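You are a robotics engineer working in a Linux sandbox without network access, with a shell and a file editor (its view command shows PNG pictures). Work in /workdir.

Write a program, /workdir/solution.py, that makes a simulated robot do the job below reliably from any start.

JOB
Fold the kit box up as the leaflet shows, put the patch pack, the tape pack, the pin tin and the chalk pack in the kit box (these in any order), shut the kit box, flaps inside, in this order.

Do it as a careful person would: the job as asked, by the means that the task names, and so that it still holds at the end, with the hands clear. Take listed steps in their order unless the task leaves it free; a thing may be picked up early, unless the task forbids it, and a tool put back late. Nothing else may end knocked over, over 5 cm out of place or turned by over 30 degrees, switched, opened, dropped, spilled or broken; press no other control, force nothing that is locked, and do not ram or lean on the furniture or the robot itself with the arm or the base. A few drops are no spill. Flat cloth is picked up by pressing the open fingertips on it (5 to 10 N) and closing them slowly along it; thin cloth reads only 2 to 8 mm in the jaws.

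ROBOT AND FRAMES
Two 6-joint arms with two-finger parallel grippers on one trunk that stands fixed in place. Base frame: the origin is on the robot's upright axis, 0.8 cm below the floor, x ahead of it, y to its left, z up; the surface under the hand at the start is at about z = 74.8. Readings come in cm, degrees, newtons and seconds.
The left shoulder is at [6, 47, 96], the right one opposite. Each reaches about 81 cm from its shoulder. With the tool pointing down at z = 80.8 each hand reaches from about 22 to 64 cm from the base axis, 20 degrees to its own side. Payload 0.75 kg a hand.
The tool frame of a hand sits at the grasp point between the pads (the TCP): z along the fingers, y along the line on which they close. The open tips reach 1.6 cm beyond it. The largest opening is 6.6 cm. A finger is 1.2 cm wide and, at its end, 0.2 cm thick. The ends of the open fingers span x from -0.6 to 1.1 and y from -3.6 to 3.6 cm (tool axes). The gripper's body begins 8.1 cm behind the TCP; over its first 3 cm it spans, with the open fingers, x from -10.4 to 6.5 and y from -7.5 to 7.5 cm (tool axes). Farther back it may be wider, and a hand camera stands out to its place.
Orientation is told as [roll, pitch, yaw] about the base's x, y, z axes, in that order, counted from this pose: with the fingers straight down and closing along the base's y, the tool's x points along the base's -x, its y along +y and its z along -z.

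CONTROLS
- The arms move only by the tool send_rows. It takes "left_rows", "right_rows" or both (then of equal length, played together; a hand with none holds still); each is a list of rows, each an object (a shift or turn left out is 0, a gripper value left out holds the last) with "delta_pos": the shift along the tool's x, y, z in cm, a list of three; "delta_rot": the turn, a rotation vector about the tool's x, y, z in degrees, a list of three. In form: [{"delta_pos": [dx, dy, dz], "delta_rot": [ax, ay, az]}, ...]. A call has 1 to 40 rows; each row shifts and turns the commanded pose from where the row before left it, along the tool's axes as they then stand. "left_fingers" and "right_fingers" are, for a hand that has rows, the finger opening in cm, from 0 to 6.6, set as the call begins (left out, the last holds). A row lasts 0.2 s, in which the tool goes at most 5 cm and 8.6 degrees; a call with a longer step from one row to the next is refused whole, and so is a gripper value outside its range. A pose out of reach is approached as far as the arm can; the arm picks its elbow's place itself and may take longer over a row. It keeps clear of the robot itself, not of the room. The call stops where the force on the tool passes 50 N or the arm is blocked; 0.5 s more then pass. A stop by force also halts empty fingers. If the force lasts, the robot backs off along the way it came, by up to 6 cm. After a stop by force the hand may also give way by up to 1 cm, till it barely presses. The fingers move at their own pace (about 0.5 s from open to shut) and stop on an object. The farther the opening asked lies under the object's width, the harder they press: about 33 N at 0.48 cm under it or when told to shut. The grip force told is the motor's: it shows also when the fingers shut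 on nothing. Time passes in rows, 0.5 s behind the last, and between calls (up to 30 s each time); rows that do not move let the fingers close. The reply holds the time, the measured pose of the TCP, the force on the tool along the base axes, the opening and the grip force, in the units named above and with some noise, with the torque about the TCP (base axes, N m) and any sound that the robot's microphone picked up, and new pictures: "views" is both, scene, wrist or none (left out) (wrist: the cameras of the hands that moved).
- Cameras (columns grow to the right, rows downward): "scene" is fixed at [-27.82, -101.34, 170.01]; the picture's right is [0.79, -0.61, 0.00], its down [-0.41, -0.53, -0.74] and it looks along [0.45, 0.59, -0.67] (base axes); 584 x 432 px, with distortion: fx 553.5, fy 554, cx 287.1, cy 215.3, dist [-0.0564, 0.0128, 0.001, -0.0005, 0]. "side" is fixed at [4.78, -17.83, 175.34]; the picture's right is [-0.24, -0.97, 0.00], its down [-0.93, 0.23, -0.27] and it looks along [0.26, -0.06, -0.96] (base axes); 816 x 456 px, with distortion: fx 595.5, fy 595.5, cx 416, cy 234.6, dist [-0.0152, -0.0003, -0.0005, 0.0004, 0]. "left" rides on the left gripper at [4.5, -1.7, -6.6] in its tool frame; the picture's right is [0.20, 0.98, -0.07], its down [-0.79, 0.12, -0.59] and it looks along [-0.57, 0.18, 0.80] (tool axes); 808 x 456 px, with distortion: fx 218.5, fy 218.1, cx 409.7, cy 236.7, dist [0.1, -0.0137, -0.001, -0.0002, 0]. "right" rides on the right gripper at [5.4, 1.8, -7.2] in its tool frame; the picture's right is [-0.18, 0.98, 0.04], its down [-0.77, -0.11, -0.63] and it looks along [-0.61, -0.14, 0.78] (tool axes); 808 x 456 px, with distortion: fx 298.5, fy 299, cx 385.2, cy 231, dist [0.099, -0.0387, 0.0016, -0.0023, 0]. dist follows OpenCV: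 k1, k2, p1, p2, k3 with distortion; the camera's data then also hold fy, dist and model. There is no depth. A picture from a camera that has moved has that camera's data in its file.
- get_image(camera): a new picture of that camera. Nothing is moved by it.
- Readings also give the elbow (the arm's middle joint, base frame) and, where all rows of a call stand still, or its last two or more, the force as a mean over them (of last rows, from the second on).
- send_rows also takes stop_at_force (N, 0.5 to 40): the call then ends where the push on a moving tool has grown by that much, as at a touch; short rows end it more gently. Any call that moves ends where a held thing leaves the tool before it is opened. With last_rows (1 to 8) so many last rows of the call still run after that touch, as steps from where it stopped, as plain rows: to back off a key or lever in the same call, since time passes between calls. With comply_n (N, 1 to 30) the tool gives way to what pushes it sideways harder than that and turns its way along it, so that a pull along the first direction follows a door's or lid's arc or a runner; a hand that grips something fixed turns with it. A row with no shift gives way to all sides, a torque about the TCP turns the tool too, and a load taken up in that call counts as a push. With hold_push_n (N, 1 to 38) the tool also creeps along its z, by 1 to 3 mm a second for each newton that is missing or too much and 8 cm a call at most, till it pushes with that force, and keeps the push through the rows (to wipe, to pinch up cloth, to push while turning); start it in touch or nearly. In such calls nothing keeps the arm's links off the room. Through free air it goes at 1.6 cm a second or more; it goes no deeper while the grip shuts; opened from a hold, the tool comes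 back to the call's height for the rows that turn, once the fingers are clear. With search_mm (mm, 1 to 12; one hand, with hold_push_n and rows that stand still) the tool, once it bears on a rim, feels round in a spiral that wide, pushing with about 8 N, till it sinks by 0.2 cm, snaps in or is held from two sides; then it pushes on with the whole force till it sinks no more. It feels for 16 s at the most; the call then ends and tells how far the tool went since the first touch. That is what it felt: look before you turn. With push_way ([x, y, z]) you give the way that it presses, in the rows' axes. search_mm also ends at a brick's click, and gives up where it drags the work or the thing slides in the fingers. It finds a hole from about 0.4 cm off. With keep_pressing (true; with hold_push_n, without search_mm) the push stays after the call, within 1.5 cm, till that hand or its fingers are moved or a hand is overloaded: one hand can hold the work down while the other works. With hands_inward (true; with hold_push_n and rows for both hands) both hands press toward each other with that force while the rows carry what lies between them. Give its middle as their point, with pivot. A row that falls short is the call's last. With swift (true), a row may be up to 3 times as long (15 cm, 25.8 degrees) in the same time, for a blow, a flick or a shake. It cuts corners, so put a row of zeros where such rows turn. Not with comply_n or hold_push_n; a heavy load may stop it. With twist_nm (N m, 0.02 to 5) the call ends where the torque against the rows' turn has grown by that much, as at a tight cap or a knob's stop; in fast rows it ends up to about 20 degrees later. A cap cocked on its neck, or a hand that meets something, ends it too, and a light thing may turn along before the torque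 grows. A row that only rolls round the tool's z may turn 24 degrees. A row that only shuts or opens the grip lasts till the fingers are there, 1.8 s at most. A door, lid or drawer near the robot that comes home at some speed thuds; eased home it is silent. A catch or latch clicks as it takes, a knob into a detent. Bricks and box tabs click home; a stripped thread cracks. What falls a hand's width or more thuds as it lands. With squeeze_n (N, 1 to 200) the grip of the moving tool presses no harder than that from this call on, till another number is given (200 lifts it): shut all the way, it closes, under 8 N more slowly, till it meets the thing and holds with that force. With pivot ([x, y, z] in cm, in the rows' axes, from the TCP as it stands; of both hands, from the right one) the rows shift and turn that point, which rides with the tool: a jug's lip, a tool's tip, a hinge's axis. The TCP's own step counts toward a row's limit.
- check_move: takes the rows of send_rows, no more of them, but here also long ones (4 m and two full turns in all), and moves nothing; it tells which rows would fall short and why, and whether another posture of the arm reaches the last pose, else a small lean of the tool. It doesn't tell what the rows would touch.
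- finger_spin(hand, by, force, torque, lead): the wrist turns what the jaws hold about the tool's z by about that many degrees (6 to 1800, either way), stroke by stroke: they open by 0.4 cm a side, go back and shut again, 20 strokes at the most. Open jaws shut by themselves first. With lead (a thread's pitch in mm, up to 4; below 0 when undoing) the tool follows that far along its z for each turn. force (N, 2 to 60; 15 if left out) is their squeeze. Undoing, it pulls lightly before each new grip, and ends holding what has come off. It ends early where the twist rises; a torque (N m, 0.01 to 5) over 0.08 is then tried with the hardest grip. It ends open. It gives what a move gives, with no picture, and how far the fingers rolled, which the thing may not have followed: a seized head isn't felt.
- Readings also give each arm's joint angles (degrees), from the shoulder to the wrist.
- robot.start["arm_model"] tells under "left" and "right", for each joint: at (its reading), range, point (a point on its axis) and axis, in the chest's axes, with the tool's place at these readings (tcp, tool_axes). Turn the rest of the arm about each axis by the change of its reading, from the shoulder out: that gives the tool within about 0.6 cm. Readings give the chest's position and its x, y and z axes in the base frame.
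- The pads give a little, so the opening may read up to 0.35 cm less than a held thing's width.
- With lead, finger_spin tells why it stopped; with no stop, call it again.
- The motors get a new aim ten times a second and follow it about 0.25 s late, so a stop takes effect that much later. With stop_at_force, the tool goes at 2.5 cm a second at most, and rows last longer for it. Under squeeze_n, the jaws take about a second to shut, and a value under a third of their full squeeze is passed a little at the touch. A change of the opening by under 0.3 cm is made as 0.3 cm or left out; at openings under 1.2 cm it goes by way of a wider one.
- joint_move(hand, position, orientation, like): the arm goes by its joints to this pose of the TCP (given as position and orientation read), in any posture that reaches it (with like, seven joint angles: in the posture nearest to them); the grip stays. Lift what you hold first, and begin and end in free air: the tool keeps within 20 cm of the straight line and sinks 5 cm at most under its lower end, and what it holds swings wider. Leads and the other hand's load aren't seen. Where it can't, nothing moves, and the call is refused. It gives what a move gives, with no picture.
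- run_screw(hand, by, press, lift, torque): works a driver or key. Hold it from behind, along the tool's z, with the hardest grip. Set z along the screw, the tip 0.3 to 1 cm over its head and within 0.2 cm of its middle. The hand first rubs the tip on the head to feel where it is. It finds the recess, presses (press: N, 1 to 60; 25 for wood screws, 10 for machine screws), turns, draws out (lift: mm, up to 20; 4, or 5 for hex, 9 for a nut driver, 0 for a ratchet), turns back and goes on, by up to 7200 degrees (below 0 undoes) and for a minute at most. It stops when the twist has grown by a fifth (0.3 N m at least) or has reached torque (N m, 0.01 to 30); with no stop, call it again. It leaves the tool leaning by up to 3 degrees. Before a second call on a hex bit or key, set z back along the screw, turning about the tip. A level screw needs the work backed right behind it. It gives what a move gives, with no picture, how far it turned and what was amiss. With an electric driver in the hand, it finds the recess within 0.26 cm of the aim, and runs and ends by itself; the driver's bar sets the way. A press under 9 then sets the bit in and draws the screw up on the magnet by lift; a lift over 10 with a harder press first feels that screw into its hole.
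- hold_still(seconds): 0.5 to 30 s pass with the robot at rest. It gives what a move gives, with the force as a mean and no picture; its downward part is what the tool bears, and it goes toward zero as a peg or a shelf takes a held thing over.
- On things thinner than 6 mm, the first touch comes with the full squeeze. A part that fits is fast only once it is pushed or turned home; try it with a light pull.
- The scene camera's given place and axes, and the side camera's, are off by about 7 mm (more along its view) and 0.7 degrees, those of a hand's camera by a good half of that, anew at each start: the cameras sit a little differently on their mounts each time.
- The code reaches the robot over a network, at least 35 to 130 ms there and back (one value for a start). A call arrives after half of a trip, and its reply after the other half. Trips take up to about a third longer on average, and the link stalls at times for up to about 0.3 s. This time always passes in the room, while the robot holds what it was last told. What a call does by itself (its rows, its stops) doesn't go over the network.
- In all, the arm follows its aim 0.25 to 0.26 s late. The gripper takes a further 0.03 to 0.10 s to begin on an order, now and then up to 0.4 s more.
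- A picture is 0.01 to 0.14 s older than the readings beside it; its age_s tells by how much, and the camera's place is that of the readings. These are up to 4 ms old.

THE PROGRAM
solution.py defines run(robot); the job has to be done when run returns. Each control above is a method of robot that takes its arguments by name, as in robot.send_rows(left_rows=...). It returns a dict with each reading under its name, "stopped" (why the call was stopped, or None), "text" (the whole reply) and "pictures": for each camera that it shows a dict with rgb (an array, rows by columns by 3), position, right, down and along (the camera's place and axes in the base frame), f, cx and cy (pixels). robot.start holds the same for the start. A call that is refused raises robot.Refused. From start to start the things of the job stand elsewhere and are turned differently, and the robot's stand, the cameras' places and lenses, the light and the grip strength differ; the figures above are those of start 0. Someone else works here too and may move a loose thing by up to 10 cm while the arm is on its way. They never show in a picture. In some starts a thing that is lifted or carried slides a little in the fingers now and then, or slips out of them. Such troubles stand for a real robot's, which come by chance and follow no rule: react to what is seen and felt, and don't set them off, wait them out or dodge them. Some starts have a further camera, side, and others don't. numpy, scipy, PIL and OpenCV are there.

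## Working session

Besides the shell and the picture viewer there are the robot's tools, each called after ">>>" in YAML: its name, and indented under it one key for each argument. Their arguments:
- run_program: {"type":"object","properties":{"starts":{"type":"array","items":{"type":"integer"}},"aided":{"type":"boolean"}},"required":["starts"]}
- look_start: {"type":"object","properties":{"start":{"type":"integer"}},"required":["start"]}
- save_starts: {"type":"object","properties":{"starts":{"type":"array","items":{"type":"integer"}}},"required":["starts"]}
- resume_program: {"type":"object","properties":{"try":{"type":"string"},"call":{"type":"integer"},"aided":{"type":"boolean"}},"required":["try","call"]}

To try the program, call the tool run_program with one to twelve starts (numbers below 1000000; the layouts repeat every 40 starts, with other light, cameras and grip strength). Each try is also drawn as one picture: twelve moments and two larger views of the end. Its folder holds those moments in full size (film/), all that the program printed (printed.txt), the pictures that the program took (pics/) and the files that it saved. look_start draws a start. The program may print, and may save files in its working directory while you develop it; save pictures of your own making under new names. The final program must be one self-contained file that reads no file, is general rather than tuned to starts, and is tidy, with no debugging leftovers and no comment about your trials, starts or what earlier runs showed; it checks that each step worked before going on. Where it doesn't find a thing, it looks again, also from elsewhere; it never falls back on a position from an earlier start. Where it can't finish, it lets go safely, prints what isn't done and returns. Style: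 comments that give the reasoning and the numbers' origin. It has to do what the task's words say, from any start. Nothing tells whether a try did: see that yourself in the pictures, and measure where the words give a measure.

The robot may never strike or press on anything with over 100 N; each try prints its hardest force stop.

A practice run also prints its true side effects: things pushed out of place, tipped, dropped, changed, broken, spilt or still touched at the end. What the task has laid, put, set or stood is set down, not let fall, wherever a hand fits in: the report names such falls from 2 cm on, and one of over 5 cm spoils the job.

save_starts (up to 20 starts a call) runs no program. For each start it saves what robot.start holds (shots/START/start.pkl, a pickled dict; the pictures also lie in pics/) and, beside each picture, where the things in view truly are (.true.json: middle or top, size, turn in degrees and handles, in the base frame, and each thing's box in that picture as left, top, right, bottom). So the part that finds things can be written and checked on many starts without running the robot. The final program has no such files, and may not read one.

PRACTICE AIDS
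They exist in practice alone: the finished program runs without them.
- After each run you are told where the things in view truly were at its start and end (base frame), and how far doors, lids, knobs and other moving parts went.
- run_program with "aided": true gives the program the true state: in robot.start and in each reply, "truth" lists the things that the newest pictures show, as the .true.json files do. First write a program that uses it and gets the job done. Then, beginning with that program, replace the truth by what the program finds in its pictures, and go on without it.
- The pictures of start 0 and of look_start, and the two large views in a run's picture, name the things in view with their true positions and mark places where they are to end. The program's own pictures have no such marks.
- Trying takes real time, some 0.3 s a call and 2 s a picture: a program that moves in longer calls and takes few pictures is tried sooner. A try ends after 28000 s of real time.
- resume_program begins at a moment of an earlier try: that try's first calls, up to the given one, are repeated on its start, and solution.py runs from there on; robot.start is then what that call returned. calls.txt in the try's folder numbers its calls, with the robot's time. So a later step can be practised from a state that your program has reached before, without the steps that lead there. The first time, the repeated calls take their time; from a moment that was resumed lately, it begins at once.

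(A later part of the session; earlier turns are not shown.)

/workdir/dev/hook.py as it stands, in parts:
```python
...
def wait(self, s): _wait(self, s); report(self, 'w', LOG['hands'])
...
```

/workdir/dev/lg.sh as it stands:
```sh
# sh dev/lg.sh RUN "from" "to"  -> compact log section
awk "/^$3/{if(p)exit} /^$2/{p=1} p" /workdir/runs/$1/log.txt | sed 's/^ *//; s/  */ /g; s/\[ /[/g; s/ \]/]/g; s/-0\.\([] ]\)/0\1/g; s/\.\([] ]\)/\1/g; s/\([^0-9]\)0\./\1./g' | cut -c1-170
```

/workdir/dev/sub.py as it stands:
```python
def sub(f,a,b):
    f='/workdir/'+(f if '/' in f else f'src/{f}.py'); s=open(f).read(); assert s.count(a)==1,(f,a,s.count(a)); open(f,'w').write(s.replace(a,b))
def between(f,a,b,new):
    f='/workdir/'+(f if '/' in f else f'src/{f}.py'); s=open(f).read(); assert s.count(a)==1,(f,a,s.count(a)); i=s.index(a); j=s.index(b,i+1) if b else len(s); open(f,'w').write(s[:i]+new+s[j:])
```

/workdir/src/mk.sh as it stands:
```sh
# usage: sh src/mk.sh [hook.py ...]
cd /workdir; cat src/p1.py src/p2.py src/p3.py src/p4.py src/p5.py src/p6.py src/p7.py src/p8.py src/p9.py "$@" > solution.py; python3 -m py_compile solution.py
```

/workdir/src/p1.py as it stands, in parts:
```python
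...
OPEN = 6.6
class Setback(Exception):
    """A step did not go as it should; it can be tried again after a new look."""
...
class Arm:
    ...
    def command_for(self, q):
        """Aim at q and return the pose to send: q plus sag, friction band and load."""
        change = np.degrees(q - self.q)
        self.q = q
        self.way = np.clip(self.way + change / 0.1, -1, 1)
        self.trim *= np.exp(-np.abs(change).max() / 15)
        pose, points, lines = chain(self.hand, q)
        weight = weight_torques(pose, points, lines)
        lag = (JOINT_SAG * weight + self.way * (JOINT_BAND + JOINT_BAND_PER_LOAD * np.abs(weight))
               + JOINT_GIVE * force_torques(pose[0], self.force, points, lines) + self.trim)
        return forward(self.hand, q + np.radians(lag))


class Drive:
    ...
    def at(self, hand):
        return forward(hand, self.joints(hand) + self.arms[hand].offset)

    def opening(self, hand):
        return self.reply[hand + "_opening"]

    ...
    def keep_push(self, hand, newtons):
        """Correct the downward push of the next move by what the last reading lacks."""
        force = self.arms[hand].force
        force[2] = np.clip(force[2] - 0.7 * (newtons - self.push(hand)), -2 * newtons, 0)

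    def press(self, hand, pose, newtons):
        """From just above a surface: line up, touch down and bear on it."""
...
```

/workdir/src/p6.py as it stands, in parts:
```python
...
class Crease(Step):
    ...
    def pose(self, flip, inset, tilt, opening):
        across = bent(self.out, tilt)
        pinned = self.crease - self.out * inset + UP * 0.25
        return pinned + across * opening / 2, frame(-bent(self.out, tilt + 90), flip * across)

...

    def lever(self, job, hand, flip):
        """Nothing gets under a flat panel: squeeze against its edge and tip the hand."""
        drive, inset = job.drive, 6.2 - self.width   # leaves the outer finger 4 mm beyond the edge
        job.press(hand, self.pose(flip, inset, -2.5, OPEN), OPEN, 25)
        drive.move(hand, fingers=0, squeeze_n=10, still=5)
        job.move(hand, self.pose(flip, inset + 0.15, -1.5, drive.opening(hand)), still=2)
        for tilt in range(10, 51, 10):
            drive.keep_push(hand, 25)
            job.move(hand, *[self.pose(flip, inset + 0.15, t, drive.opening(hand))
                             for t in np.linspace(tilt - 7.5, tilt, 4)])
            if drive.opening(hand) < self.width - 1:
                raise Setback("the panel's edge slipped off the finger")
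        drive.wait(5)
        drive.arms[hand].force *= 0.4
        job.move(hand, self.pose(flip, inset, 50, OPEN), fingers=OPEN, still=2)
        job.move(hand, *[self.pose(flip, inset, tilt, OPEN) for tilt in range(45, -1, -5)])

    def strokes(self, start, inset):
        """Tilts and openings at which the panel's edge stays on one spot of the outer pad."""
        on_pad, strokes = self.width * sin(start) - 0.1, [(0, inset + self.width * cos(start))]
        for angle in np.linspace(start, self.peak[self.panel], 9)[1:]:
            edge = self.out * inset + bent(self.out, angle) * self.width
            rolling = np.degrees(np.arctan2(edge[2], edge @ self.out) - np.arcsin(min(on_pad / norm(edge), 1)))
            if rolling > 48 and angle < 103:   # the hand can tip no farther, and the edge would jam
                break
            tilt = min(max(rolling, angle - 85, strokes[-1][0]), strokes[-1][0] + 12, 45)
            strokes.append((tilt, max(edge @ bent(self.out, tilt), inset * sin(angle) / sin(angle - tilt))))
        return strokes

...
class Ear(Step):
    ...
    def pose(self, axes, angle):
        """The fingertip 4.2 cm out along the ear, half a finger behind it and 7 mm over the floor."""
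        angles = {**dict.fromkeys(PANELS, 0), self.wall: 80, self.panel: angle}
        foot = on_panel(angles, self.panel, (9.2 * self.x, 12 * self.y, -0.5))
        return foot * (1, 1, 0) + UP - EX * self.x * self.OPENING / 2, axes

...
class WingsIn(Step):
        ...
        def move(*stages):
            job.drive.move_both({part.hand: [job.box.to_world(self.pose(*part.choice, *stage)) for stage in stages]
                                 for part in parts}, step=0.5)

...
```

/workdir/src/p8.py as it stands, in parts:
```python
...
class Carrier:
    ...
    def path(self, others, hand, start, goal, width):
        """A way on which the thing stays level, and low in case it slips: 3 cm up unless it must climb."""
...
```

```bash
cd /workdir && cat src/p8.py src/p9.py
```

```text
# ---------------------------------------------------------------- carrying the things

SQUEEZE = 9   # holds the heaviest pack many times over and leaves no mark on it

Transfer = namedtuple("Transfer", "hand pick width path target strain")


def grasps(name, thing):
    """Level grips (thing's pose, hand's pose in it, width); tilting the hand adds up to 15 cm of reach."""
    length, width = SIZES[name]
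    for spin, roll, tilt in product((0, 30, 60) if name == "pin tin" else (0,), (0, 180, 90, 270),
                                    (0, 15, -15, 30, -30, 42, -42)):
        along, across = (width, length) if roll % 180 else (length, width)
        axes = turn(UP, roll) @ turn(EY, tilt) @ POINTING_DOWN
        nearer_end = -axes[:, 2] * (1, 1, 0) * 0.2 * along * (abs(tilt) > 40 and name != "pin tin")
        if across < 6:
            yield (thing.middle, turn(UP, thing.heading + spin)), (UP * 1.1 + axes[:, 2] * 0.7 + nearer_end, axes), across


def before_pick(pick):
    """From here the thing shows between the open fingers."""
    return shifted(pick, UP * 2 - pick[1][:, 2] * 7)


class Carrier:
    """Plans and makes the move of one thing to the best of some targets (x, y, heading)."""

    def __init__(self, job, name, targets, level, dislike):
        self.job, self.scene, self.name = job, job.scene, name
        self.targets, self.level, self.dislike = targets, level, dislike

    def hand_strain(self, others, hand, poses, opening):
        spheres = hand_spheres(opening)
        centres = carried_by(poses, spheres)
        loose, fixed = ((gaps - spheres[:, 3]).min(axis=-1)
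                        for gaps in (others.query(centres)[0], self.scene.room.gap(centres)))
        return strain(inverse(hand, poses)[1] + 0.5) + strain(2 * loose + 2.4) + strain(fixed + 1.5)

    def path(self, others, hand, start, goal, width):
        """A way on which the thing stays level, and low in case it slips: 3 cm up unless it must climb."""
        held = (self.scene.things[self.name].cloud() - start[0]) @ start[1]
        spheres = np.vstack([hand_spheres(width), np.column_stack([held, np.full(len(held), 1.3)])])
        heights = np.array([3.2, 7.2, 11, 16, 22])
        swing = Rotation.from_matrix(goal[1] @ start[1].T).as_rotvec()[2]
        for way_round in (swing, swing - np.copysign(2 * np.pi, swing)):
            share = np.linspace(0, 1, 3 + int(max(norm(goal[0] - start[0]) / 1.5, abs(way_round) * 8)))
            points = start[0] + np.outer(share, goal[0] - start[0])
            axes = about(2, way_round * share) @ start[1]
            centres = carried_by((points, axes), spheres) + UP * heights[:, None, None, None]
            gaps = np.minimum(others.query(centres)[0], self.scene.room.gap(centres)) - spheres[:, 3]
            lowest = np.minimum(gaps.min(axis=-1), 0).argmax(axis=0)
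            points += np.outer(ndimage.maximum_filter1d(heights[lowest], 5), UP)
            q, room = inverse(hand, (points, axes))
            if room.min() > -0.3 and np.abs(np.diff(q, axis=0)).max() < 0.6:
                return list(zip(points, axes)) + [goal]
        return None

    def plan(self):
        others, picks, pairs = self.scene.card_and_things(without=self.name), [], []
        for hand, (lying, grip, width) in product(HANDS, grasps(self.name, self.scene.things[self.name])):
            pick = lying[0] + lying[1] @ grip[0], lying[1] @ grip[1]
            detour = min(norm(inverse(hand, pick)[0] - self.job.drive.arms[hand].q), 0.6)
            cost = max(self.hand_strain(others, hand, pose, min(width + 2, OPEN)) for pose in (pick, before_pick(pick)))
            picks.append((cost + 4 * (1 + pick[1][2, 2]) + 4 * detour, hand, pick, grip, width))
        origins, turns = place_pose(self.targets, self.level)
        for cost, hand, pick, grip, width in sorted(picks, key=lambda p: p[0])[:16]:
            goals = origins + turns @ grip[0], turns @ grip[1]
            costs = cost + self.dislike + self.hand_strain(others, hand, goals, width + 0.6)
            pairs += [Transfer(hand, pick, width, (goals[0][i], goals[1][i]), self.targets[i], costs[i])
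                      for i in np.argsort(costs)[:2]]
        for pair in sorted(pairs, key=lambda p: p.strain):
            path = self.path(others, pair.hand, pair.pick, pair.path, pair.width)
            if path:
                return pair._replace(path=path)
        raise Setback(f"no way was found to carry the {self.name}")

    def close_in(self):
        """Look from right before the thing till it lies where it was last seen."""
        for _ in range(4):
            plan, before = self.plan(), self.scene.things[self.name]
            self.job.pilot.make_room(plan.hand)
            view = self.job.pilot.view_from(plan.hand, before_pick(plan.pick))
            if not self.scene.find([view], self.name, within=12):
                self.job.look_for(self.name)
            if norm(self.scene.things[self.name].middle - before.middle) < 1.5:
                break
        return self.plan()

    def run(self):
        drive, (hand, pick, width, path, target, _) = self.job.drive, self.close_in()
        self.job.pilot.make_room(hand)
        self.job.pilot.travel(hand, before_pick(pick), min(width + 2, OPEN))
        self.job.pilot.at_work.add(hand)
        drive.move(hand, shifted(pick, UP * 2.6))
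        drive.settle(hand)
        drive.move(hand, pick, step=0.5)
        if drive.at(hand)[0][2] > pick[0][2] + 0.7:
            raise Setback(f"a finger came down on the {self.name}")
        drive.move(hand, fingers=0, squeeze_n=SQUEEZE, still=5)
        if abs(drive.opening(hand) - width) > 0.9:
            raise Setback(f"the {self.name} is not properly between the fingers")
        try:
            self.carry(hand, path, width)
        except Setback:
            self.turn_back(hand, [pick, *path[:-1]], width)
            raise
        drive.move(hand, fingers=drive.opening(hand) + 0.8, still=3)
        self.scene.things[self.name] = Thing(np.append(target[:2], self.level), target[2], *SIZES[self.name])

    def carry(self, hand, path, width):
        drive = self.job.drive
        drive.move(hand, *path[:-1], step=2, views="wrist")
        self.job.check_place(View(drive, hand))
        drive.move(hand, shifted(path[-1], UP * 2.8))
        drive.settle(hand)
        drive.move(hand, path[-1], step=0.5)
        if drive.opening(hand) < width - 1.5:
            raise Setback(f"the {self.name} slipped out")
        if drive.at(hand)[0][2] > path[-1][0][2] + 1:
            raise Setback(f"the {self.name} came down on something")

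    def turn_back(self, hand, path, width):
        """Return the thing to where it lay; if it has slipped out, note where to look for it."""
        drive = self.job.drive
        drive.wait(1)
        here = drive.at(hand)[0]
        if drive.opening(hand) < width - 1.5:
            fallen = np.append(here[:2], self.scene.box.table)
            self.scene.things[self.name] = self.scene.things[self.name]._replace(middle=fallen)
        else:
            nearest = np.argmin([norm(point - here) for point, _ in path])
            drive.move(hand, *path[nearest::-1], step=1)


def set_aside(job, name, needed_ground):
    """Put a thing where it is in nobody's way and the left hand can take it with ease later."""
    scene, radius = job.scene, job.scene.things[name].radius
    spots = map_grid(2, scene.box.table).reshape(-1, 3)
    margins = (scene.room.inside(spots), scene.room.gap(spots + UP) - 1, cKDTree(needed_ground).query(spots)[0] - 2,
               scene.card_and_things(without=name).query(spots)[0] - 1)
    dislike = (sum(strain(margin - radius) for margin in margins) + norm(spots - scene.things[name].middle) / 8
               + np.clip(4 - inverse("left", (spots, POINTING_DOWN))[1], 0, 30) / 2)
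    best = np.argsort(dislike + strain(np.max([70 - norm(spots - SHOULDER[hand]) for hand in HANDS], axis=0)))[:150]
    targets = np.array([(*spots[i, :2], heading) for i in best for heading in range(0, 360, 30)])
    Carrier(job, name, targets, scene.box.table, np.repeat(dislike[best], 12)).run()


class Pack(Step):
    """Set a thing down in its quarter of the box, or as near to that as there is room."""
    rounds = 2
    # The floor that is left when 1 cm is kept free for the wings and 2 cm for the tuck flap's swing.
    LOW, HIGH = np.array([-7.4, -6.6]), np.array([7.4, 5.4])

    def __init__(self, thing, slot):
        self.name, self.thing, self.slot = f"packing the {thing}", thing, np.array(slot)

    def roles(self, angles):
        return [[Part("left", None, [(np.append(self.slot[:2], 1), slanted(-8, roll))], 4) for roll in (90, 180, 270)]]

    def overhang(self, points):
        return np.maximum(self.LOW - points[..., :2], points[..., :2] - self.HIGH).max(axis=(-1, -2))

    def shortfall(self, scene):
        return 99 * (self.thing not in scene.packed)

    def run(self, job, _):
        if self.thing not in job.scene.things:
            job.look_for(self.thing)
        box, offsets = job.box, np.arange(-9, 9.1, 0.75)
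        slots = self.slot + np.array(list(product(offsets, offsets, (0, 90, 180, 270))))
        outlines = carried_by(place_pose(slots, CARD), Thing(np.zeros(3), 0, *SIZES[self.thing]).cloud())
        fits = self.overhang(outlines) < 0
        slots, outlines = slots[fits], outlines[fits]
        gaps = job.scene.card_and_things(without=self.thing).query(carried_by(box.pose(), outlines[:, 1::2]))[0]
        crosswise = np.abs(sin(slots[:, 2] - self.slot[2])) * np.subtract(*SIZES[self.thing])
        dislike = 3 * norm((slots - self.slot)[:, :2]) + 3 * crosswise + 60 * np.maximum(0, 0.9 - gaps.min(axis=1))
        targets = np.column_stack([carried_by(box.pose(), slots)[:, :2], slots[:, 2] + box.place[2]])
        carrier = Carrier(job, self.thing, targets, box.table + CARD, dislike)
        # A thing that can only be had with a steeply tilted hand is first fetched nearer.
        far = inverse("left", (job.scene.things[self.thing].middle, POINTING_DOWN))[1] < 0
        if far and carrier.plan().strain > 9:
            set_aside(job, self.thing, carried_by(box.pose(), card_cloud(box.angles) * (1, 1, 0)))
            return
        carrier.run()
        job.let_go()
        job.scene.find(job.look(["left"]), self.thing, within=4)
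        thing = job.scene.things[self.thing]
        thing = thing._replace(middle=box.to_box(thing.middle), heading=thing.heading - box.place[2])
        if self.overhang(thing.cloud()) < 1:
            del job.scene.things[self.thing]
            job.scene.packed[self.thing] = thing


# ---------------------------------------------------------------- the job

# The leaflet's order. The sides stop at 135 degrees and the inner wall at 125; the wings are
# left springy so that they will grip the side walls; the tuck flap has to end past square.
STEPS = [
    Crease("far side", 0, peak=137, least=74), Crease("near side", 0, peak=137, least=74),
    Crease("inner", 0, peak=130, least=67),
    Ear("far", "back"), Ear("near", "back"), Ear("far", "front"), Ear("near", "front"),
    LiftFront(), RollFront(),
    Crease("near wing", -22.7, peak=105, least=50), Crease("far wing", -22.7, peak=105, least=50),
    Crease("tuck", 0, peak=172, least=96), RaiseLid(),
    # Front row first: its things are held along Y, where the back row would be in the fingers' way.
    Pack("tape pack", (-2.75, 2.9, 0)), Pack("pin tin", (4.5, 2.6, 0)),
    Pack("patch pack", (-3.0, -3.0, 0)), Pack("chalk pack", (3.7, -3.3, 90)),
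    WingsIn(), Shut()]

# Fingertip x and y, tilt and heading of views that cover both arms' reach, from above the leaflet's top.
OVERVIEW = {"left": ((27, 5, 0, -10), (38, 12, 18, -20), (40, 30, 18, 0), (27, 33, 0, 10)),
            "right": ((27, -10, 0, 10), (38, -15, 18, 0), (40, -45, 12, -15), (27, -55, 0, -15), (27, -33, 0, 0))}


class Job:
    """Goes through the steps, with a look at the box after each."""

    def __init__(self, robot):
        self.drive, self.scene = Drive(robot), Scene()
        self.box, self.pilot = self.scene.box, Pilot(self.drive, self.scene)
        self.planner, self.doubted = None, None
        self.left_to_do = list(STEPS)

    # ---- what the steps are made of

    def move(self, hand, *poses, **options):
        self.drive.move(hand, *map(self.box.to_world, poses), **options)

    def approach(self, hand, pose, fingers, height=None):
        """Go above a pose, clear of the walls, and make sure that the box is still where it was."""
        above = shifted(pose, UP * (height or 9 - pose[0][2]))
        self.pilot.make_room(hand)
        view = self.pilot.view_from(hand, self.box.to_world(above), fingers)
        self.pilot.at_work.add(hand)
        self.check_place(view)
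        return view

    def check_place(self, view):
        """A close view can mislead: once a full look has borne the place out, it is not doubted again."""
        if self.doubted is None or norm(self.doubted[:2] - self.box.place[:2]) > 1.5:
            if seems_moved(view, self.box):
                self.doubted = self.box.place
                raise Setback("the box seems to have been moved")

    def press(self, hand, pose, fingers, newtons):
        self.approach(hand, pose, fingers)
        self.drive.press(hand, self.box.to_world(pose), newtons)

    def pinch(self, hand, pose, newtons):
        self.move(hand, shifted(pose, -pose[1][:, 2] * 4.5), pose)
        self.drive.settle(hand)
        self.drive.move(hand, fingers=0, squeeze_n=newtons, still=6)
        if self.drive.opening(hand) < 0.1:
            raise Setback(f"the {hand} hand shut on nothing")

    def let_go(self):
        """Open what grips and lift the working hands off; the one that pins the card comes last."""
        for hand in sorted(self.pilot.at_work, key=lambda h: self.drive.arms[h].force.any()):
            for _ in range(3):
                try:
                    if self.drive.opening(hand) > 0.1 and self.drive.reply[hand + "_gripper_force"] > 3:
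                        self.drive.move(hand, fingers=self.drive.opening(hand) + 2, still=2)
                    self.drive.rise(hand, max(2, self.box.table + 9 - self.drive.aim(hand)[0][2]))
                    break
                except Setback as setback:
                    print(f"  while letting go, {setback}")
        self.pilot.at_work.clear()

    # ---- looking

    def overview(self, shift=(0, 0, 0)):
        return [self.pilot.view_from(hand, (np.array([x, y, 110.0]) + shift, leaning(heading, tilt, heading)))
                for hand in HANDS for x, y, tilt, heading in OVERVIEW[hand]]

    def calibrated_views(self):
        """Find the blank and calibrate both arms on it; None if its outline does not fit them all."""
        for arm in self.drive.arms.values():
            arm.offset, arm.mount = np.zeros(6), camera_mount(self.drive.robot.start, arm.hand)
        self.scene.room, self.scene.things = None, {}
        views = self.overview()
        self.box.place = np.array([38.0, -15, 0])   # middle of the search: the right arm's half of the table
        search_place([view for view in views if view.arm.hand == "right"], self.box, 24, 60)
        calibrate(views, self.box, self.drive.arms.values())
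        self.scene.map(views)
        near = UP * np.array([[10], [17], [24]])
        for hand, y, count in (("right", -16, 3), ("right", 2, 7), ("left", 5, 8)):
            poses = self.pilot.viewpoints(hand, carried_by(self.box.pose(), EY * y)[0], near)
            views += [self.pilot.view_from(hand, pose) for pose in most_varied(hand, poses, count)]
        return views if calibrate(views, self.box, self.drive.arms.values()) > 0.55 else None

    def survey(self):
        """Calibrate, find the things, map the table and plan where to work."""
        views = self.calibrated_views() or self.calibrated_views()
        if not views:
            raise Setback("the flat blank was not found in the pictures")
        self.scene.find(views)
        for name in SIZES:
            if name not in self.scene.things:
                self.look_for(name)
        self.scene.map(views)
        self.planner = Planner(self.scene, STEPS)

    def views_of(self, target, hands, distance=27):
        """A steep view of a point by each hand named, each from another side."""
        views, sights = [], []
        for hand in hands:
            arm = self.drive.arms[hand]
            above_fingertips = carried_by(arm.mount, np.array([0, -0.31, 1]) * distance)   # as the picture has it
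            poses = self.pilot.viewpoints(hand, target, above_fingertips)
            if poses:
                ways = np.array([unit(target - point - axes @ arm.mount[0]) for point, axes in poses])
                costs = np.array([norm(inverse(hand, pose)[0] - arm.q) for pose in poses])
                costs += 12 * np.maximum(0, ways[:, 2] + cos(35))
                costs += sum(15 * np.maximum(0, ways @ sight - cos(45)) for sight in sights)
                views.append(self.pilot.view_from(hand, poses[costs.argmin()]))
                sights.append(ways[costs.argmin()])
        return views

    def look(self, hands, scans=()):
        """Measure the box again: its place, and the creases that may have been bent."""
        box, cloud = self.box, folded_edges(self.box.angles)[0]
        panels = [name for scan in scans for name in scan] or ["floor"]
        middles = [cloud[EDGE_PANEL == list(PANELS).index(name)].mean(axis=0) for name in panels]
        target = carried_by(box.pose(), 0.75 * np.mean(middles, axis=0))[0]
        before, outcomes = (box.place, dict(box.angles)), []
        for cameras, distance, reaches, enough in (((list(hands) * 2)[:2], 27, [2.5], 0.45),
                                                   (("right", "left", "right"), 27, [2.5, 6, 13], 0.35),
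                                                   (("left", "right", "left", "right"), 38, [6, 13, 20], 0.3)):
            views = self.views_of(target, cameras, distance)
            for reach in reaches:
                box.place, box.angles = before[0], dict(before[1])
                outcomes.append((track(views, box, scans, reach) - reach / 200, box.place, box.angles))
            share, box.place, box.angles = max(outcomes, key=lambda outcome: outcome[0])
            if share > enough:
                return views
        box.place, box.angles = before
        raise Setback("the box is not to be made out in the pictures")

    def look_for(self, name):
        """A thing is not where it was: look round that spot, then over the whole table."""
        last = self.scene.things.get(name)
        if last and self.scene.find(self.views_of(last.middle, HANDS), name, within=15):
            return
        if not any(self.scene.find(self.overview(shift), name) for shift in ((0, 0, 0), (2, 7, -3))):
            raise Setback(f"the {name} is nowhere to be seen")

    # ---- doing

    def make_ready(self, step):
        """Bring the box to its place for a step, after setting aside the things in its way."""
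        places = self.planner.places(self.left_to_do)
        moving, lane = self.planner.moving(), np.linspace(self.box.place, places[0], 8)
        has_to_move = norm(places[0] - self.box.place) > 0
        for name, thing in sorted(self.scene.things.items(), key=lambda item: -item[1].middle[1]):
            if (has_to_move and moving.covers(lane, thing).any()
                    or step.peak and self.planner.options[step].covers(places[:1], thing).any()):
                print(f"  setting the {name} aside")
                set_aside(self, name, self.planner.needed_ground(self.left_to_do, places))
                self.let_go()
        if has_to_move:
            print(f"  moving the box to {places[0].tolist()}")
            (grip,), _ = moving.best(lane)
            self.move_box(grip, lane)
            self.let_go()
            self.look([grip.hand])

    def move_box(self, grip, lane):
        hand, pose, drive = grip.hand, grip.poses[0], self.drive
        if grip.choice == "pinch":
            self.approach(hand, pose, 3.5)
            self.pinch(hand, pose, 25)
        else:
            self.press(hand, pose, OPEN, 14)
        path = []
        for self.box.place in lane:
            path.append(self.box.to_world(pose))
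        if grip.choice == "pinch":   # 3 mm up, so that the soft arm never bears on the table
            drive.move(hand, *[shifted(p, UP * 0.3) for p in path], path[-1], step=1, degrees=3)
            return
        for goal in path[1:]:        # friction holds the soft arm back; aim ahead by as much
            drive.keep_push(hand, 14)
            drive.move(hand, shifted(goal, (drive.aim(hand)[0] - drive.at(hand)[0]) * (1, 1, 0)), step=0.6)
        drive.move(hand, path[-1])

    def carry_out(self, step):
        """Repeat a step till a look shows it done; each extra round is judged a little more mildly."""
        self.doubted = None
        for attempt in range(step.rounds + 4):
            hands, went_well = HANDS, False
            try:
                self.make_ready(step)
                parts, _ = self.planner.options[step].best(self.box.place)
                hands = [part.hand for part in parts]
                step.run(self, *parts)
                went_well = True
            except Setback as setback:
                print(f"  {setback}")
            if went_well:
                self.box.angles.update(step.result)
            if self.pilot.at_work or not went_well:
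                self.let_go()
                self.look(hands, step.scans)
            if step.shortfall(self.scene) <= 2 * max(0, attempt + 1 - step.rounds) and (went_well or step.result):
                return
        raise Setback(f"{step.name} did not succeed")

    def run(self):
        self.survey()
        while self.left_to_do:
            print(self.left_to_do[0].name)
            self.carry_out(self.left_to_do[0])
            self.left_to_do.pop(0)


def run(robot):
    job = Job(robot)
    try:
        job.run()
        print("The kit box is folded, packed and shut.")
    except (Setback, robot.Refused) as trouble:
        print(f"Stopped: {trouble}. Not done: {'; '.join(step.name for step in job.left_to_do)}.")
    job.let_go()
    for hand in HANDS:
        try:
            job.pilot.park(hand)
        except Setback as setback:
            print(f"The {hand} hand stays where it is: {setback}.")
```

```bash
cd /workdir && cat dev/t9.py | head -40; cat dev/hook.py; cat dev/dry.sh; ls runs | tail -30
```

```text
# lever statistics: per call  opening after squeeze, hand's shift outward, Fz after the shift move, final opening/angle
import re,sys,glob
for f in sorted(sum((glob.glob('/workdir/runs/'+g+'/log.txt') for g in sys.argv[1].split(',')),[])):
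    rows=[];step='';out=[]
    for l in open(f):
        if l[0]!=' ': step=l.strip()
        m=re.match(r'\s+[mw] ([lr]) \[(.*?)\] e\[(.*?)\] F\[(.*?)\] w([\d.]+)/(-?\d+)(.*)',l)
        if m and step.startswith('folding'): rows.append((step,m[1],*[[float(x) for x in m[i].split()] for i in (2,3,4)],float(m[5]),int(m[6]),m[7]))
    for i in range(1,len(rows)-2):
        a,b,c=rows[i-1:i+2]
        if a[6]<2 and b[6]>=4 and a[5]>6.3 and b[2][2]<0.45 and c[2][2]<0.5 and a[4][2]>12:
            n=b[0].split()[3:]; ax,s={'far':(0,1),'near':(0,-1),'inner':(1,1),'tuck':(1,-1)}[n[0]]
            out.append('%s%s %.1f %+.1f N%d>%d'%(''.join(w[0] for w in n),b[1].upper(),b[5],s*(b[2][ax]-a[2][ax]),b[4][2],c[4][2]))
    print(f.split('/')[-2][1:].replace('start',''),' | '.join(out[:7]))


# ======== dev hook
import pickle, time, zlib, base64, os, traceback
np.set_printoptions(precision=1, suppress=True, linewidth=200)
USE_TRUTH = globals().get('USE_TRUTH', False)
VERBOSE = globals().get('VERBOSE', ())
WARM = globals().get('WARM')
FINE = globals().get('FINE', ())
STOP_AFTER = globals().get('STOP_AFTER')
_print = print
def print(*a):
    with open('log.txt', 'a') as f: _print(*a, file=f)
    if str(a[0]).startswith(('Stopped', 'The ', 'sim ', 'Crash')): _print(*[str(x)[:420 if str(a[0]) == 'Crash' else 130] for x in a])
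TN = {'front': 'front wall', 'rim': 'wall top', 'inner': 'inner wall', 'back': 'back wall', 'lid': 'lid', 'tuck': 'lid flap'}
for a, b in (('far', 'left'), ('near', 'right')):
    TN.update({a + ' side': b + ' side', a + ' front ear': b + ' front ear', a + ' back ear': b + ' back ear', a + ' wing': b + ' lid wing'})
def short(n): return ''.join(w[0] for w in n.split()) if ' ' in n else n[:2]
TRUTH, LOG, LAST = {}, {}, {}
def true_angles(): return {n: TRUTH['kit box ' + t]['now'] for n, t in TN.items() if 'kit box ' + t in TRUTH}
def dump(kind, data):
    with open('log.pkl', 'ab') as f: pickle.dump((kind, data), f)
def packed_views(views):
    return [dict({k: v for k, v in w.__dict__.items() if k in ('q', 'focal', 'centre')}, arm=w.arm.hand, rgb=cv2.imencode('.png', w.rgb)[1], clear=cv2.imencode('.png', w.clear)[1]) for w in views]
def arms_state(job): return {h: (a.offset, a.mount, list(a.mat_colours)) for h, a in job.drive.arms.items()}
_take = Drive.take
def take(self, reply):
    _take(self, reply); TRUTH.update({t['name']: dict(t, t=reply['t']) for t in reply.get('truth') or []})
    for l in reply['text'].split('\n'):
        if l.startswith('heard'): print('   [%d] %s' % (reply['t'], l))
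Drive.take = take
def peek(job):
    if 'truth' in job.drive.robot.start or TRUTH:
        for cam in [c for c in ('side', 'scene') if c in LOG.get('cams', ('scene',))][:2 if FINE else 1]:
            r = job.drive.robot.get_image(camera=cam)
            TRUTH.update({t['name']: dict(t, t=job.drive.reply['t']) for t in r.get('truth') or []})
def changed():
    A = true_angles(); s = ' '.join('%s=%d' % (short(n), v) for n, v in A.items() if abs(v - LAST.get(n, 0)) > 2.5)
    LAST.update({n: v for n, v in A.items() if abs(v - LAST.get(n, 0)) > 2.5}); return s
_move, _wait = Drive.move_both, Drive.wait
def report(d, tag, hands):
    job = LOG['job']
    if job.left_to_do and job.pilot.at_work and any(v in job.left_to_do[0].name for v in VERBOSE):
        peek(job); B = job.box.pose()[1]
        print('     ', tag, *['%s %s e%s F%s w%.2f/%d' % (h[0], job.box.to_box(d.at(h)[0]), (d.at(h)[0] - d.aim(h)[0]) @ B, np.round(np.array(d.reply[h + '_wrist_force']) @ B).astype(int), d.opening(h), d.reply[h + '_gripper_force']) for h in hands], changed())
def move_both(self, paths, *a, **k):
    n = len(next(iter(paths.values()))); fine = LOG['job'].left_to_do and any(v in LOG['job'].left_to_do[0].name for v in FINE) and n < 9
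    for part in [{h: p[i:i + 1] for h, p in paths.items()} for i in range(n)] if fine and n else [paths]:
        _move(self, part, *a, **k); LOG['hands'] = list(paths); report(self, 'm', paths)
def wait(self, s): _wait(self, s); report(self, 'w', LOG['hands'])
Drive.move_both, Drive.wait = move_both, wait
_track = track
def track(views, box, scans, reach):
    job = LOG['job']; before = (box.place.copy(), dict(box.angles), box.table); creases = [n for s in scans for n in s]
    if reach < 3:
        peek(job)
        dump('look', dict(views=packed_views(views), arms=arms_state(job), before=before, creases=creases, truth=dict(TRUTH), t=job.drive.reply['t'], step=job.left_to_do[0].name if job.left_to_do else 'end', things={n: tuple(t) for n, t in job.scene.things.items()}))
    A = true_angles(); share = _track(views, box, scans, reach)
    fresh = lambda n: '' if TRUTH['kit box ' + TN[n]]['t'] > job.drive.reply['t'] - 12 else '?'
    print('   [%d] look%s %.2f %s d%s' % (job.drive.reply['t'], '' if reach < 3 else reach, share, box.place, box.place - before[0]), *['%s=%d%s' % (short(n), box.angles[n], '(%d%s)' % (A[n], fresh(n)) if n in A else '') for n in creases], '|', *[c for c in changed().split() if c.split('=')[0] not in map(short, creases)])
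    return share
_find = Scene.find
def find(self, views, *a, **k):
    job = LOG['job']; before = {n: tuple(t) for n, t in self.things.items()}; r = _find(self, views, *a, **k)
    print('   find', a, k, r, *[(n[:2], t.middle[:2], round(t.heading), round(float(t.length), 1), round(float(t.width), 1), 'd', (t.middle - before[n][0])[:2] if n in before else None) for n, t in self.things.items() if a and n == a[0]])
    if 1: dump('find', dict(args=(a, k), views=packed_views(views), arms=arms_state(job), before=(self.box.place.copy(), dict(self.box.angles), self.box.table), things=before, truth=dict(TRUTH), t=job.drive.reply['t']))
    return r
Scene.find = find
_cal = calibrate
def calibrate(*a):
    r = _cal(*a); print('   calibrate %.2f' % r); return r
_was = seems_moved
def seems_moved(view, box):
    job = LOG['job']; dump('near', dict(views=packed_views([view]), arms=arms_state(job), before=(box.place.copy(), dict(box.angles), box.table), truth=dict(TRUTH), t=job.drive.reply['t'], step=job.left_to_do[0].name))
    return _was(view, box)
def save_state(job):
    S = job.scene; room = dict(S.room.__dict__); room['distance'] = np.packbits(room['distance'] <= 0), room['distance'].shape
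    dump('state', dict(t=job.drive.reply['t'], left=len(job.left_to_do), name=job.left_to_do[0].name, arms={h: a.__dict__ for h, a in job.drive.arms.items()}, box=S.box.__dict__, things={n: tuple(t) for n, t in S.things.items()}, packed={n: tuple(t) for n, t in S.packed.items()}, room=room, cams=LOG['cams'], reply={k: v for k, v in job.drive.reply.items() if k not in ('pictures', 'truth')}))
def load_scene(S, W):
    S.box.__dict__.update(W['box']); S.things = {n: Thing(*t) for n, t in W['things'].items()}
    S.packed = {n: Thing(*t) for n, t in W['packed'].items()}; S.room = Room.__new__(Room); S.room.__dict__.update(W['room']); bits, shape = S.room.distance; solid = np.unpackbits(bits)[:np.prod(shape)].reshape(shape) > 0
    S.room.distance = np.float32(ndimage.distance_transform_edt(~solid) - ndimage.distance_transform_edt(solid))
_carry = Job.carry_out
def carry_out(self, step):
    save_state(self); _carry(self, step)
    if STOP_AFTER and STOP_AFTER in step.name: self.left_to_do.pop(0); save_state(self); raise SystemError('dev stop')
Job.carry_out = carry_out
_init = Job.__init__
def init(self, robot):
    LOG['job'] = self; LOG['cams'] = list(robot.start.get('pictures') or ())
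    if not WARM: return _init(self, robot)
    W = min(pickle.loads(zlib.decompress(base64.b64decode(WARM))), key=lambda w: sum(norm(np.subtract(w['reply'][h + '_position'], robot.start[h + '_position'])) for h in HANDS)); LOG['cams'] = W['cams']
    Arm.__init__ = lambda s, hand, reply: s.__dict__.update({'shut': False, **W['arms'][hand]})
    _init(self, robot); self.drive.reply = W['reply']; load_scene(self.scene, W); self.left_to_do = STEPS[[s.name for s in STEPS].index(W['name']):]
    def survey(): self.planner = Planner(self.scene, self.left_to_do)
    self.survey = survey
Job.__init__ = init
_run = run
def run(robot):
    t0 = time.time()
    try: _run(robot)
    except SystemError as e: print(e)
    except Exception: print(traceback.format_exc()); print('Crash', traceback.format_exc()[-400:])
    print('sim %d real %d' % (LOG['job'].drive.reply['t'], time.time() - t0))
cd /workdir; (python3 dev/dry2.py 40 53 44 > /tmp/a.txt 2>&1 & python3 dev/dry2.py 66 74 51 > /tmp/b.txt 2>&1; wait); cat /tmp/a.txt /tmp/b.txt | sed 's/setting the \([a-z]*\) [a-z]* aside; /\1 /g' | cut -c1-450
045_start51
045_start66
046_start40
046_start44
046_start51
046_start66
047_start66
048_start66
049_start66
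050_start105
050_start113
050_start43
050_start48
050_start57
050_start70
050_start80
050_start91
051_start105
052_start105
053_start122
053_start123
053_start124
053_start125
053_start126
053_start127
053_start129
053_start130
054_start130
055_start130
056_start130
```

```bash
cd /workdir && python3 dev/t9.py '050*,053*' && sh dev/lg.sh 053_start125 "folding up the far side" "xxxx" | head -60
```

```text
50_105 fsR 5.6 +0.4 N20>10 | nsR 6.1 -0.2 N21>21 | nsR 5.9 -0.1 N20>22 | iR 6.2 +0.1 N20>9
50_113 fsR 6.3 +0.0 N21>8 | nsR 5.8 +0.1 N22>25 | iR 6.3 -0.2 N24>8
50_43 fsR 6.4 +0.1 N22>8 | nsR 5.6 +0.1 N18>23 | iR 6.0 +0.2 N21>8
50_48 fsR 5.6 +0.4 N22>8 | fsR 5.5 +0.3 N22>8 | nsR 6.1 -0.2 N24>27 | iR 5.9 +0.3 N21>8
50_57 fsR 6.3 -0.1 N26>10 | fsR 6.0 -0.2 N26>5 | nsR 5.8 -0.3 N21>25 | iR 6.2 +0.0 N24>8
50_70 fsR 6.1 +0.1 N20>8 | nsR 6.0 -0.2 N20>24 | iR 5.8 +0.3 N22>7
50_80 fsR 5.8 +0.3 N21>7 | nsR 5.8 -0.2 N20>23 | iR 6.3 +0.1 N20>11 | nwR 6.2 -0.1 N22>26 | nwR 6.0 -0.3 N24>24 | fwR 6.2 +0.1 N21>10 | fwR 5.9 -0.3 N10>18
50_91 fsR 5.8 +0.3 N19>7 | nsR 5.9 -0.2 N20>20 | iR 5.6 +0.4 N22>7 | nwR 6.4 -0.0 N21>21 | fwR 6.1 +0.1 N22>10 | tR 6.2 -0.1 N21>20
53_122 
53_123 fsR 0.0 +0.9 N12>5 | fsR 6.5 +0.0 N25>7 | nsR 5.8 -0.4 N21>23 | iR 5.5 +0.5 N19>4 | nwR 6.5 -0.0 N25>25 | fwR 6.3 -0.1 N24>11 | tR 6.5 +0.1 N23>22
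53_124 fsR 6.3 +0.1 N22>11 | nsR 6.1 -0.0 N23>22 | iR 6.2 +0.1 N22>10 | nwR 6.0 -0.0 N21>22 | nwR 5.9 -0.3 N24>24 | fwR 6.3 +0.0 N25>13 | tR 5.9 -0.2 N22>26
53_125 fsR 5.3 +0.1 N20>6 | fsR 5.3 +0.3 N19>5 | fsR 5.4 +0.2 N23>8 | fsR 5.5 +0.2 N21>8 | fsR 5.7 +0.0 N22>10 | fsR 5.7 +0.1 N21>7
53_126 fsR 5.6 +0.3 N22>7 | nsR 6.2 -0.2 N24>19 | iR 6.2 +0.1 N22>6 | nwR 6.0 -0.3 N20>25 | fwR 5.9 +0.3 N22>6 | tR 5.8 -0.4 N23>25
53_127 
53_129 fsR 6.1 +0.0 N26>10 | nsR 6.2 -0.2 N21>20 | iR 6.0 +0.2 N19>6
53_130 fsR 6.2 -0.2 N25>8 | nsR 5.9 -0.0 N24>24 | iR 6.4 +0.0 N25>9 | nwR 6.3 +0.1 N24>20 | fwR 6.5 +0.0 N24>13 | tR 6.5 +0.1 N27>24
folding up the far side
setting the chalk pack aside
find ('chalk pack',) {'within': 12} True ('ch', array([37.8, 10.1]), 63, 4.9, 3.7, 'd', array([.3, 0]))
m l [-12.1 19.5 3] e[.1 .1 0] F[0 0 1] w5.80/0 
m l [-12.1 19.6 .3] e[.1 .2 -.1] F[0 -1 2] w5.80/0 
m l [-12.2 19.7 .2] e[0 .2 -.2] F[0 0 2] w3.67/6 
m l [-24.4 24.5 3.5] e[0 0 -.1] F[4 -2 -3] w3.67/7 
m l [-24.4 24.5 3.1] e[0 0 -.1] F[-1 1 0] w3.67/7 
m l [-24.5 24.6 .4] e[-.1 0 0] F[1 0 1] w3.67/7 
m l [-24.5 24.5 .3] e[-.1 0 -.1] F[1 0 1] w4.47/0 
m l [-24.5 24.5 9.1] e[-.1 0 .1] F[1 0 -2] w4.47/0 
m r [10.9 0 .7] e[-.1 0 -.1] F[1 2 1] w6.60/0 
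m r [10.9 -.1 .3] e[-.1 -.1 .1] F[-4 -6 5] w6.58/0 
m r [10.9 -.1 .2] e[-.1 -.1 .1] F[-5 -5 21] w6.53/0 
m r [11.4 -.1 .2] e[.3 -.1 .1] F[2 1 17] w5.12/8 
the move was stopped in row 3 (right hand): the held thing left the tool; the commanded pose is now the measured one
m r [11.1 -.7 8.8] e[-.1 -.1 -.2] F[1 0 -3] w1.22/0 
[258] look .94 [41.3 -11.8 -19.8] d[-1.5 .5 -.2] fs=0(0) |
m r [11.1 0 .8] e[.1 0 0] F[0 0 2] w6.60/0 
m r [11.2 .1 .2] e[.1 .1 .1] F[0 0 4] w6.58/0 
m r [11.2 .1 .2] e[.1 .1 .1] F[-1 -1 19] w6.58/0 
m r [11.2 .1 .2] e[.2 .1 .1] F[-2 -3 23] w6.58/0 
m r [11.3 0 .2] e[.2 0 .1] F[-1 -3 20] w5.33/8 
m r [11.1 -.5 .3] e[.8 -.5 .2] F[6 3 6] w4.47/3 
m r [9.5 -.4 .4] e[-.3 -.4 -.2] F[-1 -2 18] w.39/0 
the panel's edge slipped off the finger
m r [9.7 -.1 9.1] e[-.1 -.1 .1] F[0 1 -2] w.00/17 
[290] look .88 [40.6 -11.8 -20.7] d[-.7 .1 -.9] fs=0(0) |
moving the box to [42.0, -22.0, -7.5]
m r [-.2 -.1 .9] e[-.2 -.1 -.1] F[0 1 2] w6.60/0 
m r [-.2 -.3 .3] e[-.2 -.3 0] F[-3 -5 7] w6.58/0 
m r [-.1 -.2 .3] e[-.1 -.2 0] F[-4 -6 16] w6.55/0 
m r [-2.5 9.2 .3] e[-.3 .6 0] F[1 4 2] w6.58/0 
m r [-2.3 7.3 .3] e[-.6 .7 0] F[2 7 5] w6.58/0 
m r [-1.9 6 .3] e[-1 1 0] F[1 7 8] w6.58/0 
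m r [-1.2 4.5 .3] e[-1 1.2 0] F[0 7 10] w6.55/0 
m r [-.7 2.9 .3] e[-.9 1.2 0] F[1 7 11] w6.58/0 
m r [-.3 1.3 .3] e[-.8 1.1 0] F[2 7 10] w6.58/0 
m r [.1 0 .3] e[-.8 1.2 0] F[2 8 10] w6.58/0 
m r [.1 .1 .3] e[.1 .1 0] F[-4 -3 20] w6.58/0 
m r [-.1 0 8.9] e[-.1 0 -.1] F[0 0 -3] w6.60/0 
[322] look .12 [43.7 -19.1 -20.8] d[1.7 2.9 -13.3] |
[343] look .11 [43.6 -19.1 -21] d[1.6 2.9 -13.5] |
[343] look6 .93 [40.6 -12 -20.8] d[-1.4 10 -13.3] |
[343] look13 .92 [40.6 -12 -20.9] d[-1.4 10 -13.4] |
m r [11 -.1 .9] e[0 -.1 .1] F[1 2 1] w6.60/0 
m r [10.9 -.2 .2] e[-.1 -.2 .1] F[-6 -7 9] w6.55/0 
m r [11 -.2 .2] e[0 -.2 .1] F[-7 -10 21] w6.50/0 
m r [11.3 -.2 .2] e[.3 -.2 .1] F[1 -2 19] w5.28/8 
m r [11.1 -.5 .3] e[.8 -.5 .1] F[5 4 5] w3.95/2 
m r [10.2 -.6 .5] e[.6 -.6 -.1] F[4 2 15] w1.72/0 
the panel's edge slipped off the finger
m r [9.4 -.2 8.9] e[-.2 -.2 -.1] F[0 0 -3] w.00/1 
[383] look .94 [39.7 -11.6 -21.6] d[-.9 .3 -.8] fs=0(0) |
moving the box to [42.0, -22.0, -7.5]
m r [-.1 0 1] e[-.1 0 0] F[0 1 2] w6.58/0 
m r [-.1 0 .4] e[-.1 0 .1] F[-2 -3 6] w6.55/0 
m r [-.1 0 .3] e[-.1 0 0] F[-1 -2 17] w6.53/0 
m r [-3.5 9 .3] e[-.4 .5 0] F[2 5 1] w6.55/0 
m r [-3 7.3 .3] e[-.7 .8 0] F[2 6 7] w6.55/0 
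```

```bash
cd /workdir && ls runs/053_start125 && sed -n 150,156p runs/053_start125/calls.txt | cut -c1-300; cat dev/warm.py; cat dev/dry2.py
```

```text
calls.txt
film
film.png
log.pkl
log.txt
pics
printed.txt
solution.py
150 290.0 s joint_move
151 290.7 s send_rows
152 290.8 s get_image
153 294.9 s send_rows
154 295.7 s joint_move
155 296.5 s send_rows
156 297.9 s send_rows
# usage: python3 dev/warm.py RUN[,RUN..] "step substring" ['VERBOSE=("x",)' ...]  -> writes /tmp/o.py, builds, prints call numbers
import sys, pickle, zlib, base64, os
def records(run):
    with open(f'/workdir/runs/{run}/log.pkl','rb') as f:
        while True:
            try: yield pickle.load(f)
            except EOFError: return
if __name__=='__main__':
    all_=[]
    for run in sys.argv[1].split(','):
        run,_,name=run.partition(':'); name=name or sys.argv[2]
        W=[d for k,d in records(run) if k=='state' and name in d['name']][0]; all_.append(W)
        calls=[l.split() for l in open(f'/workdir/runs/{run}/calls.txt') if l[0].isdigit()]
        n=[int(c[0]) for c in calls if c[3]!='get_image' and float(c[1])<=W['t']+0.15][-1]
        print(run,'call',n,'t',W['t'],W['name'])
    open('/tmp/o.py','w').write('\n'.join(sys.argv[3:])+'\nWARM=%r\n'%base64.b64encode(zlib.compress(pickle.dumps(all_),9)))
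    os.system('sh /workdir/src/mk.sh /tmp/o.py dev/hook.py')
# kinematic dry run of the whole job on stored surveys
exec(open('/workdir/dev/t2.py').read().split("if __name__")[0]); load2=load
exec(open('/workdir/dev/mock.py').read().split("if __name__")[0])
RealView=View; JOINT_BAND=JOINT_BAND_PER_LOAD=JOINT_GIVE=JOINT_SAG=np.zeros(6)
for st in [int(a) for a in sys.argv[1:]] or ST:
    View=RealView; V,arms,T,box=load2(st); m=Mock(st%40); job=Job(m); job.scene.box.__dict__.update(box.__dict__); job.scene.map(V)
    View=lambda *a:None; seems_moved=lambda *a:False; track=refit=lambda *a:1; job.box.clicked=True; job.scene.find=lambda *a,**k:list(SIZES)
    job.survey=lambda:setattr(job,'planner',Planner(job.scene,STEPS)); d=job.drive
    d.push=lambda h:-d.arms[h].force[2]/0.7
    def opening(h):
        w=d.reply[h+'_opening']; f=sys._getframe(1)
        while f and f.f_code.co_name=='<listcomp>': f=f.f_back
        if w<0.3 and f.f_code.co_name=='lever': return 6.2
        if w<0.3 and 'width' in f.f_locals: return f.f_locals['width']
        return w
    d.opening=opening; t0=time.time(); out=[]; pr=print; print=lambda *a:out.append(' '.join(map(str,a)))
    try: job.run()
    except Setback as e: print('  FAIL',e)
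    print=pr; print(st,m.n,'calls',int(m.t),'s cpu',int(time.time()-t0)); print('  ',''.join(o.strip()+'; ' if o.startswith(' ') else '<'+''.join(x[:2] for x in o.split()[-2:])+'>' for o in out if 'moving the box' not in o))
```

```bash
cd /workdir && cat dev/sub.py && python3 - <<'E'
import sys; sys.path.insert(0,'dev')
from sub import *
sub('p1','''        self.way = np.clip(self.way + change / 0.1, -1, 1)
''','''        if not self.force[2]:   # on the table, a jump across the band would change the push by 15 N
            self.way = np.clip(self.way + change / 0.1, -1, 1)
''')
between('p6','    def lever(self, job, hand, flip):','    def strokes(self',
'''    def lever(self, job, hand, flip):
        """Nothing gets under a flat panel: squeeze against its edge and tip the hand.

        The outer finger starts 4 mm beyond the edge and 1 mm over the table, so that
        all of the push is on the inner one, which must not slip.
        """
        drive, inset, dip = job.drive, 6.2 - self.width, -1.6
        job.press(hand, self.pose(flip, inset, dip, OPEN), OPEN, 30)
        given_way = np.degrees(np.arcsin(flip * drive.at(hand)[1][2, 1])) - dip
        drive.arms[hand].force -= job.box.pose()[1] @ self.out * 4
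        job.move(hand, self.pose(flip, inset, dip - given_way, OPEN))
        drive.move(hand, fingers=0, squeeze_n=10, still=5)
        for tilt in range(10, 51, 10):
            job.move(hand, *[self.pose(flip, inset, t, drive.opening(hand)) for t in np.linspace(tilt - 7.5, tilt, 4)])
            drive.keep_push(hand, 28)
            if drive.opening(hand) < self.width - 1:
                raise Setback("the panel's edge slipped off the finger")
        drive.wait(5)
        drive.arms[hand].force *= 0.3
        drive.move(hand)
        job.move(hand, self.pose(flip, inset, 50, OPEN), fingers=OPEN, still=2)
        job.move(hand, *[self.pose(flip, inset, tilt, OPEN) for tilt in range(45, -1, -5)])

''')
s=open('dev/hook.py').read()
s=s.replace("""w%.2f/%d' % (h[0],""","""w%.2f/%d t%.1f' % (h[0],""").replace("d.reply[h + '_gripper_force']) for h in hands]","d.reply[h + '_gripper_force'], np.degrees(np.arcsin(d.at(h)[1][2, 1]))) for h in hands]")
open('dev/hook.py','w').write(s)
E
sed -n '/def lever/,/def strokes/p' src/p6.py | tail -5; cat dev/lg.sh; python3 dev/warm.py 053_start125 "far side" 'VERBOSE=("ing",)' 'STOP_AFTER="near side"'
```

```text
def sub(f,a,b):
    f='/workdir/'+(f if '/' in f else f'src/{f}.py'); s=open(f).read(); assert s.count(a)==1,(f,a,s.count(a)); open(f,'w').write(s.replace(a,b))
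def between(f,a,b,new):
    f='/workdir/'+(f if '/' in f else f'src/{f}.py'); s=open(f).read(); assert s.count(a)==1,(f,a,s.count(a)); i=s.index(a); j=s.index(b,i+1) if b else len(s); open(f,'w').write(s[:i]+new+s[j:])
        drive.move(hand)
        job.move(hand, self.pose(flip, inset, 50, OPEN), fingers=OPEN, still=2)
        job.move(hand, *[self.pose(flip, inset, tilt, OPEN) for tilt in range(45, -1, -5)])

    def strokes(self, start, inset):
# sh dev/lg.sh RUN "from" "to"  -> compact log section
awk "/^$3/{if(p)exit} /^$2/{p=1} p" /workdir/runs/$1/log.txt | sed 's/^ *//; s/  */ /g; s/\[ /[/g; s/ \]/]/g; s/-0\.\([] ]\)/0\1/g; s/\.\([] ]\)/\1/g; s/\([^0-9]\)0\./\1./g' | cut -c1-170
053_start125 call 85 t 190.1 folding up the far side
```

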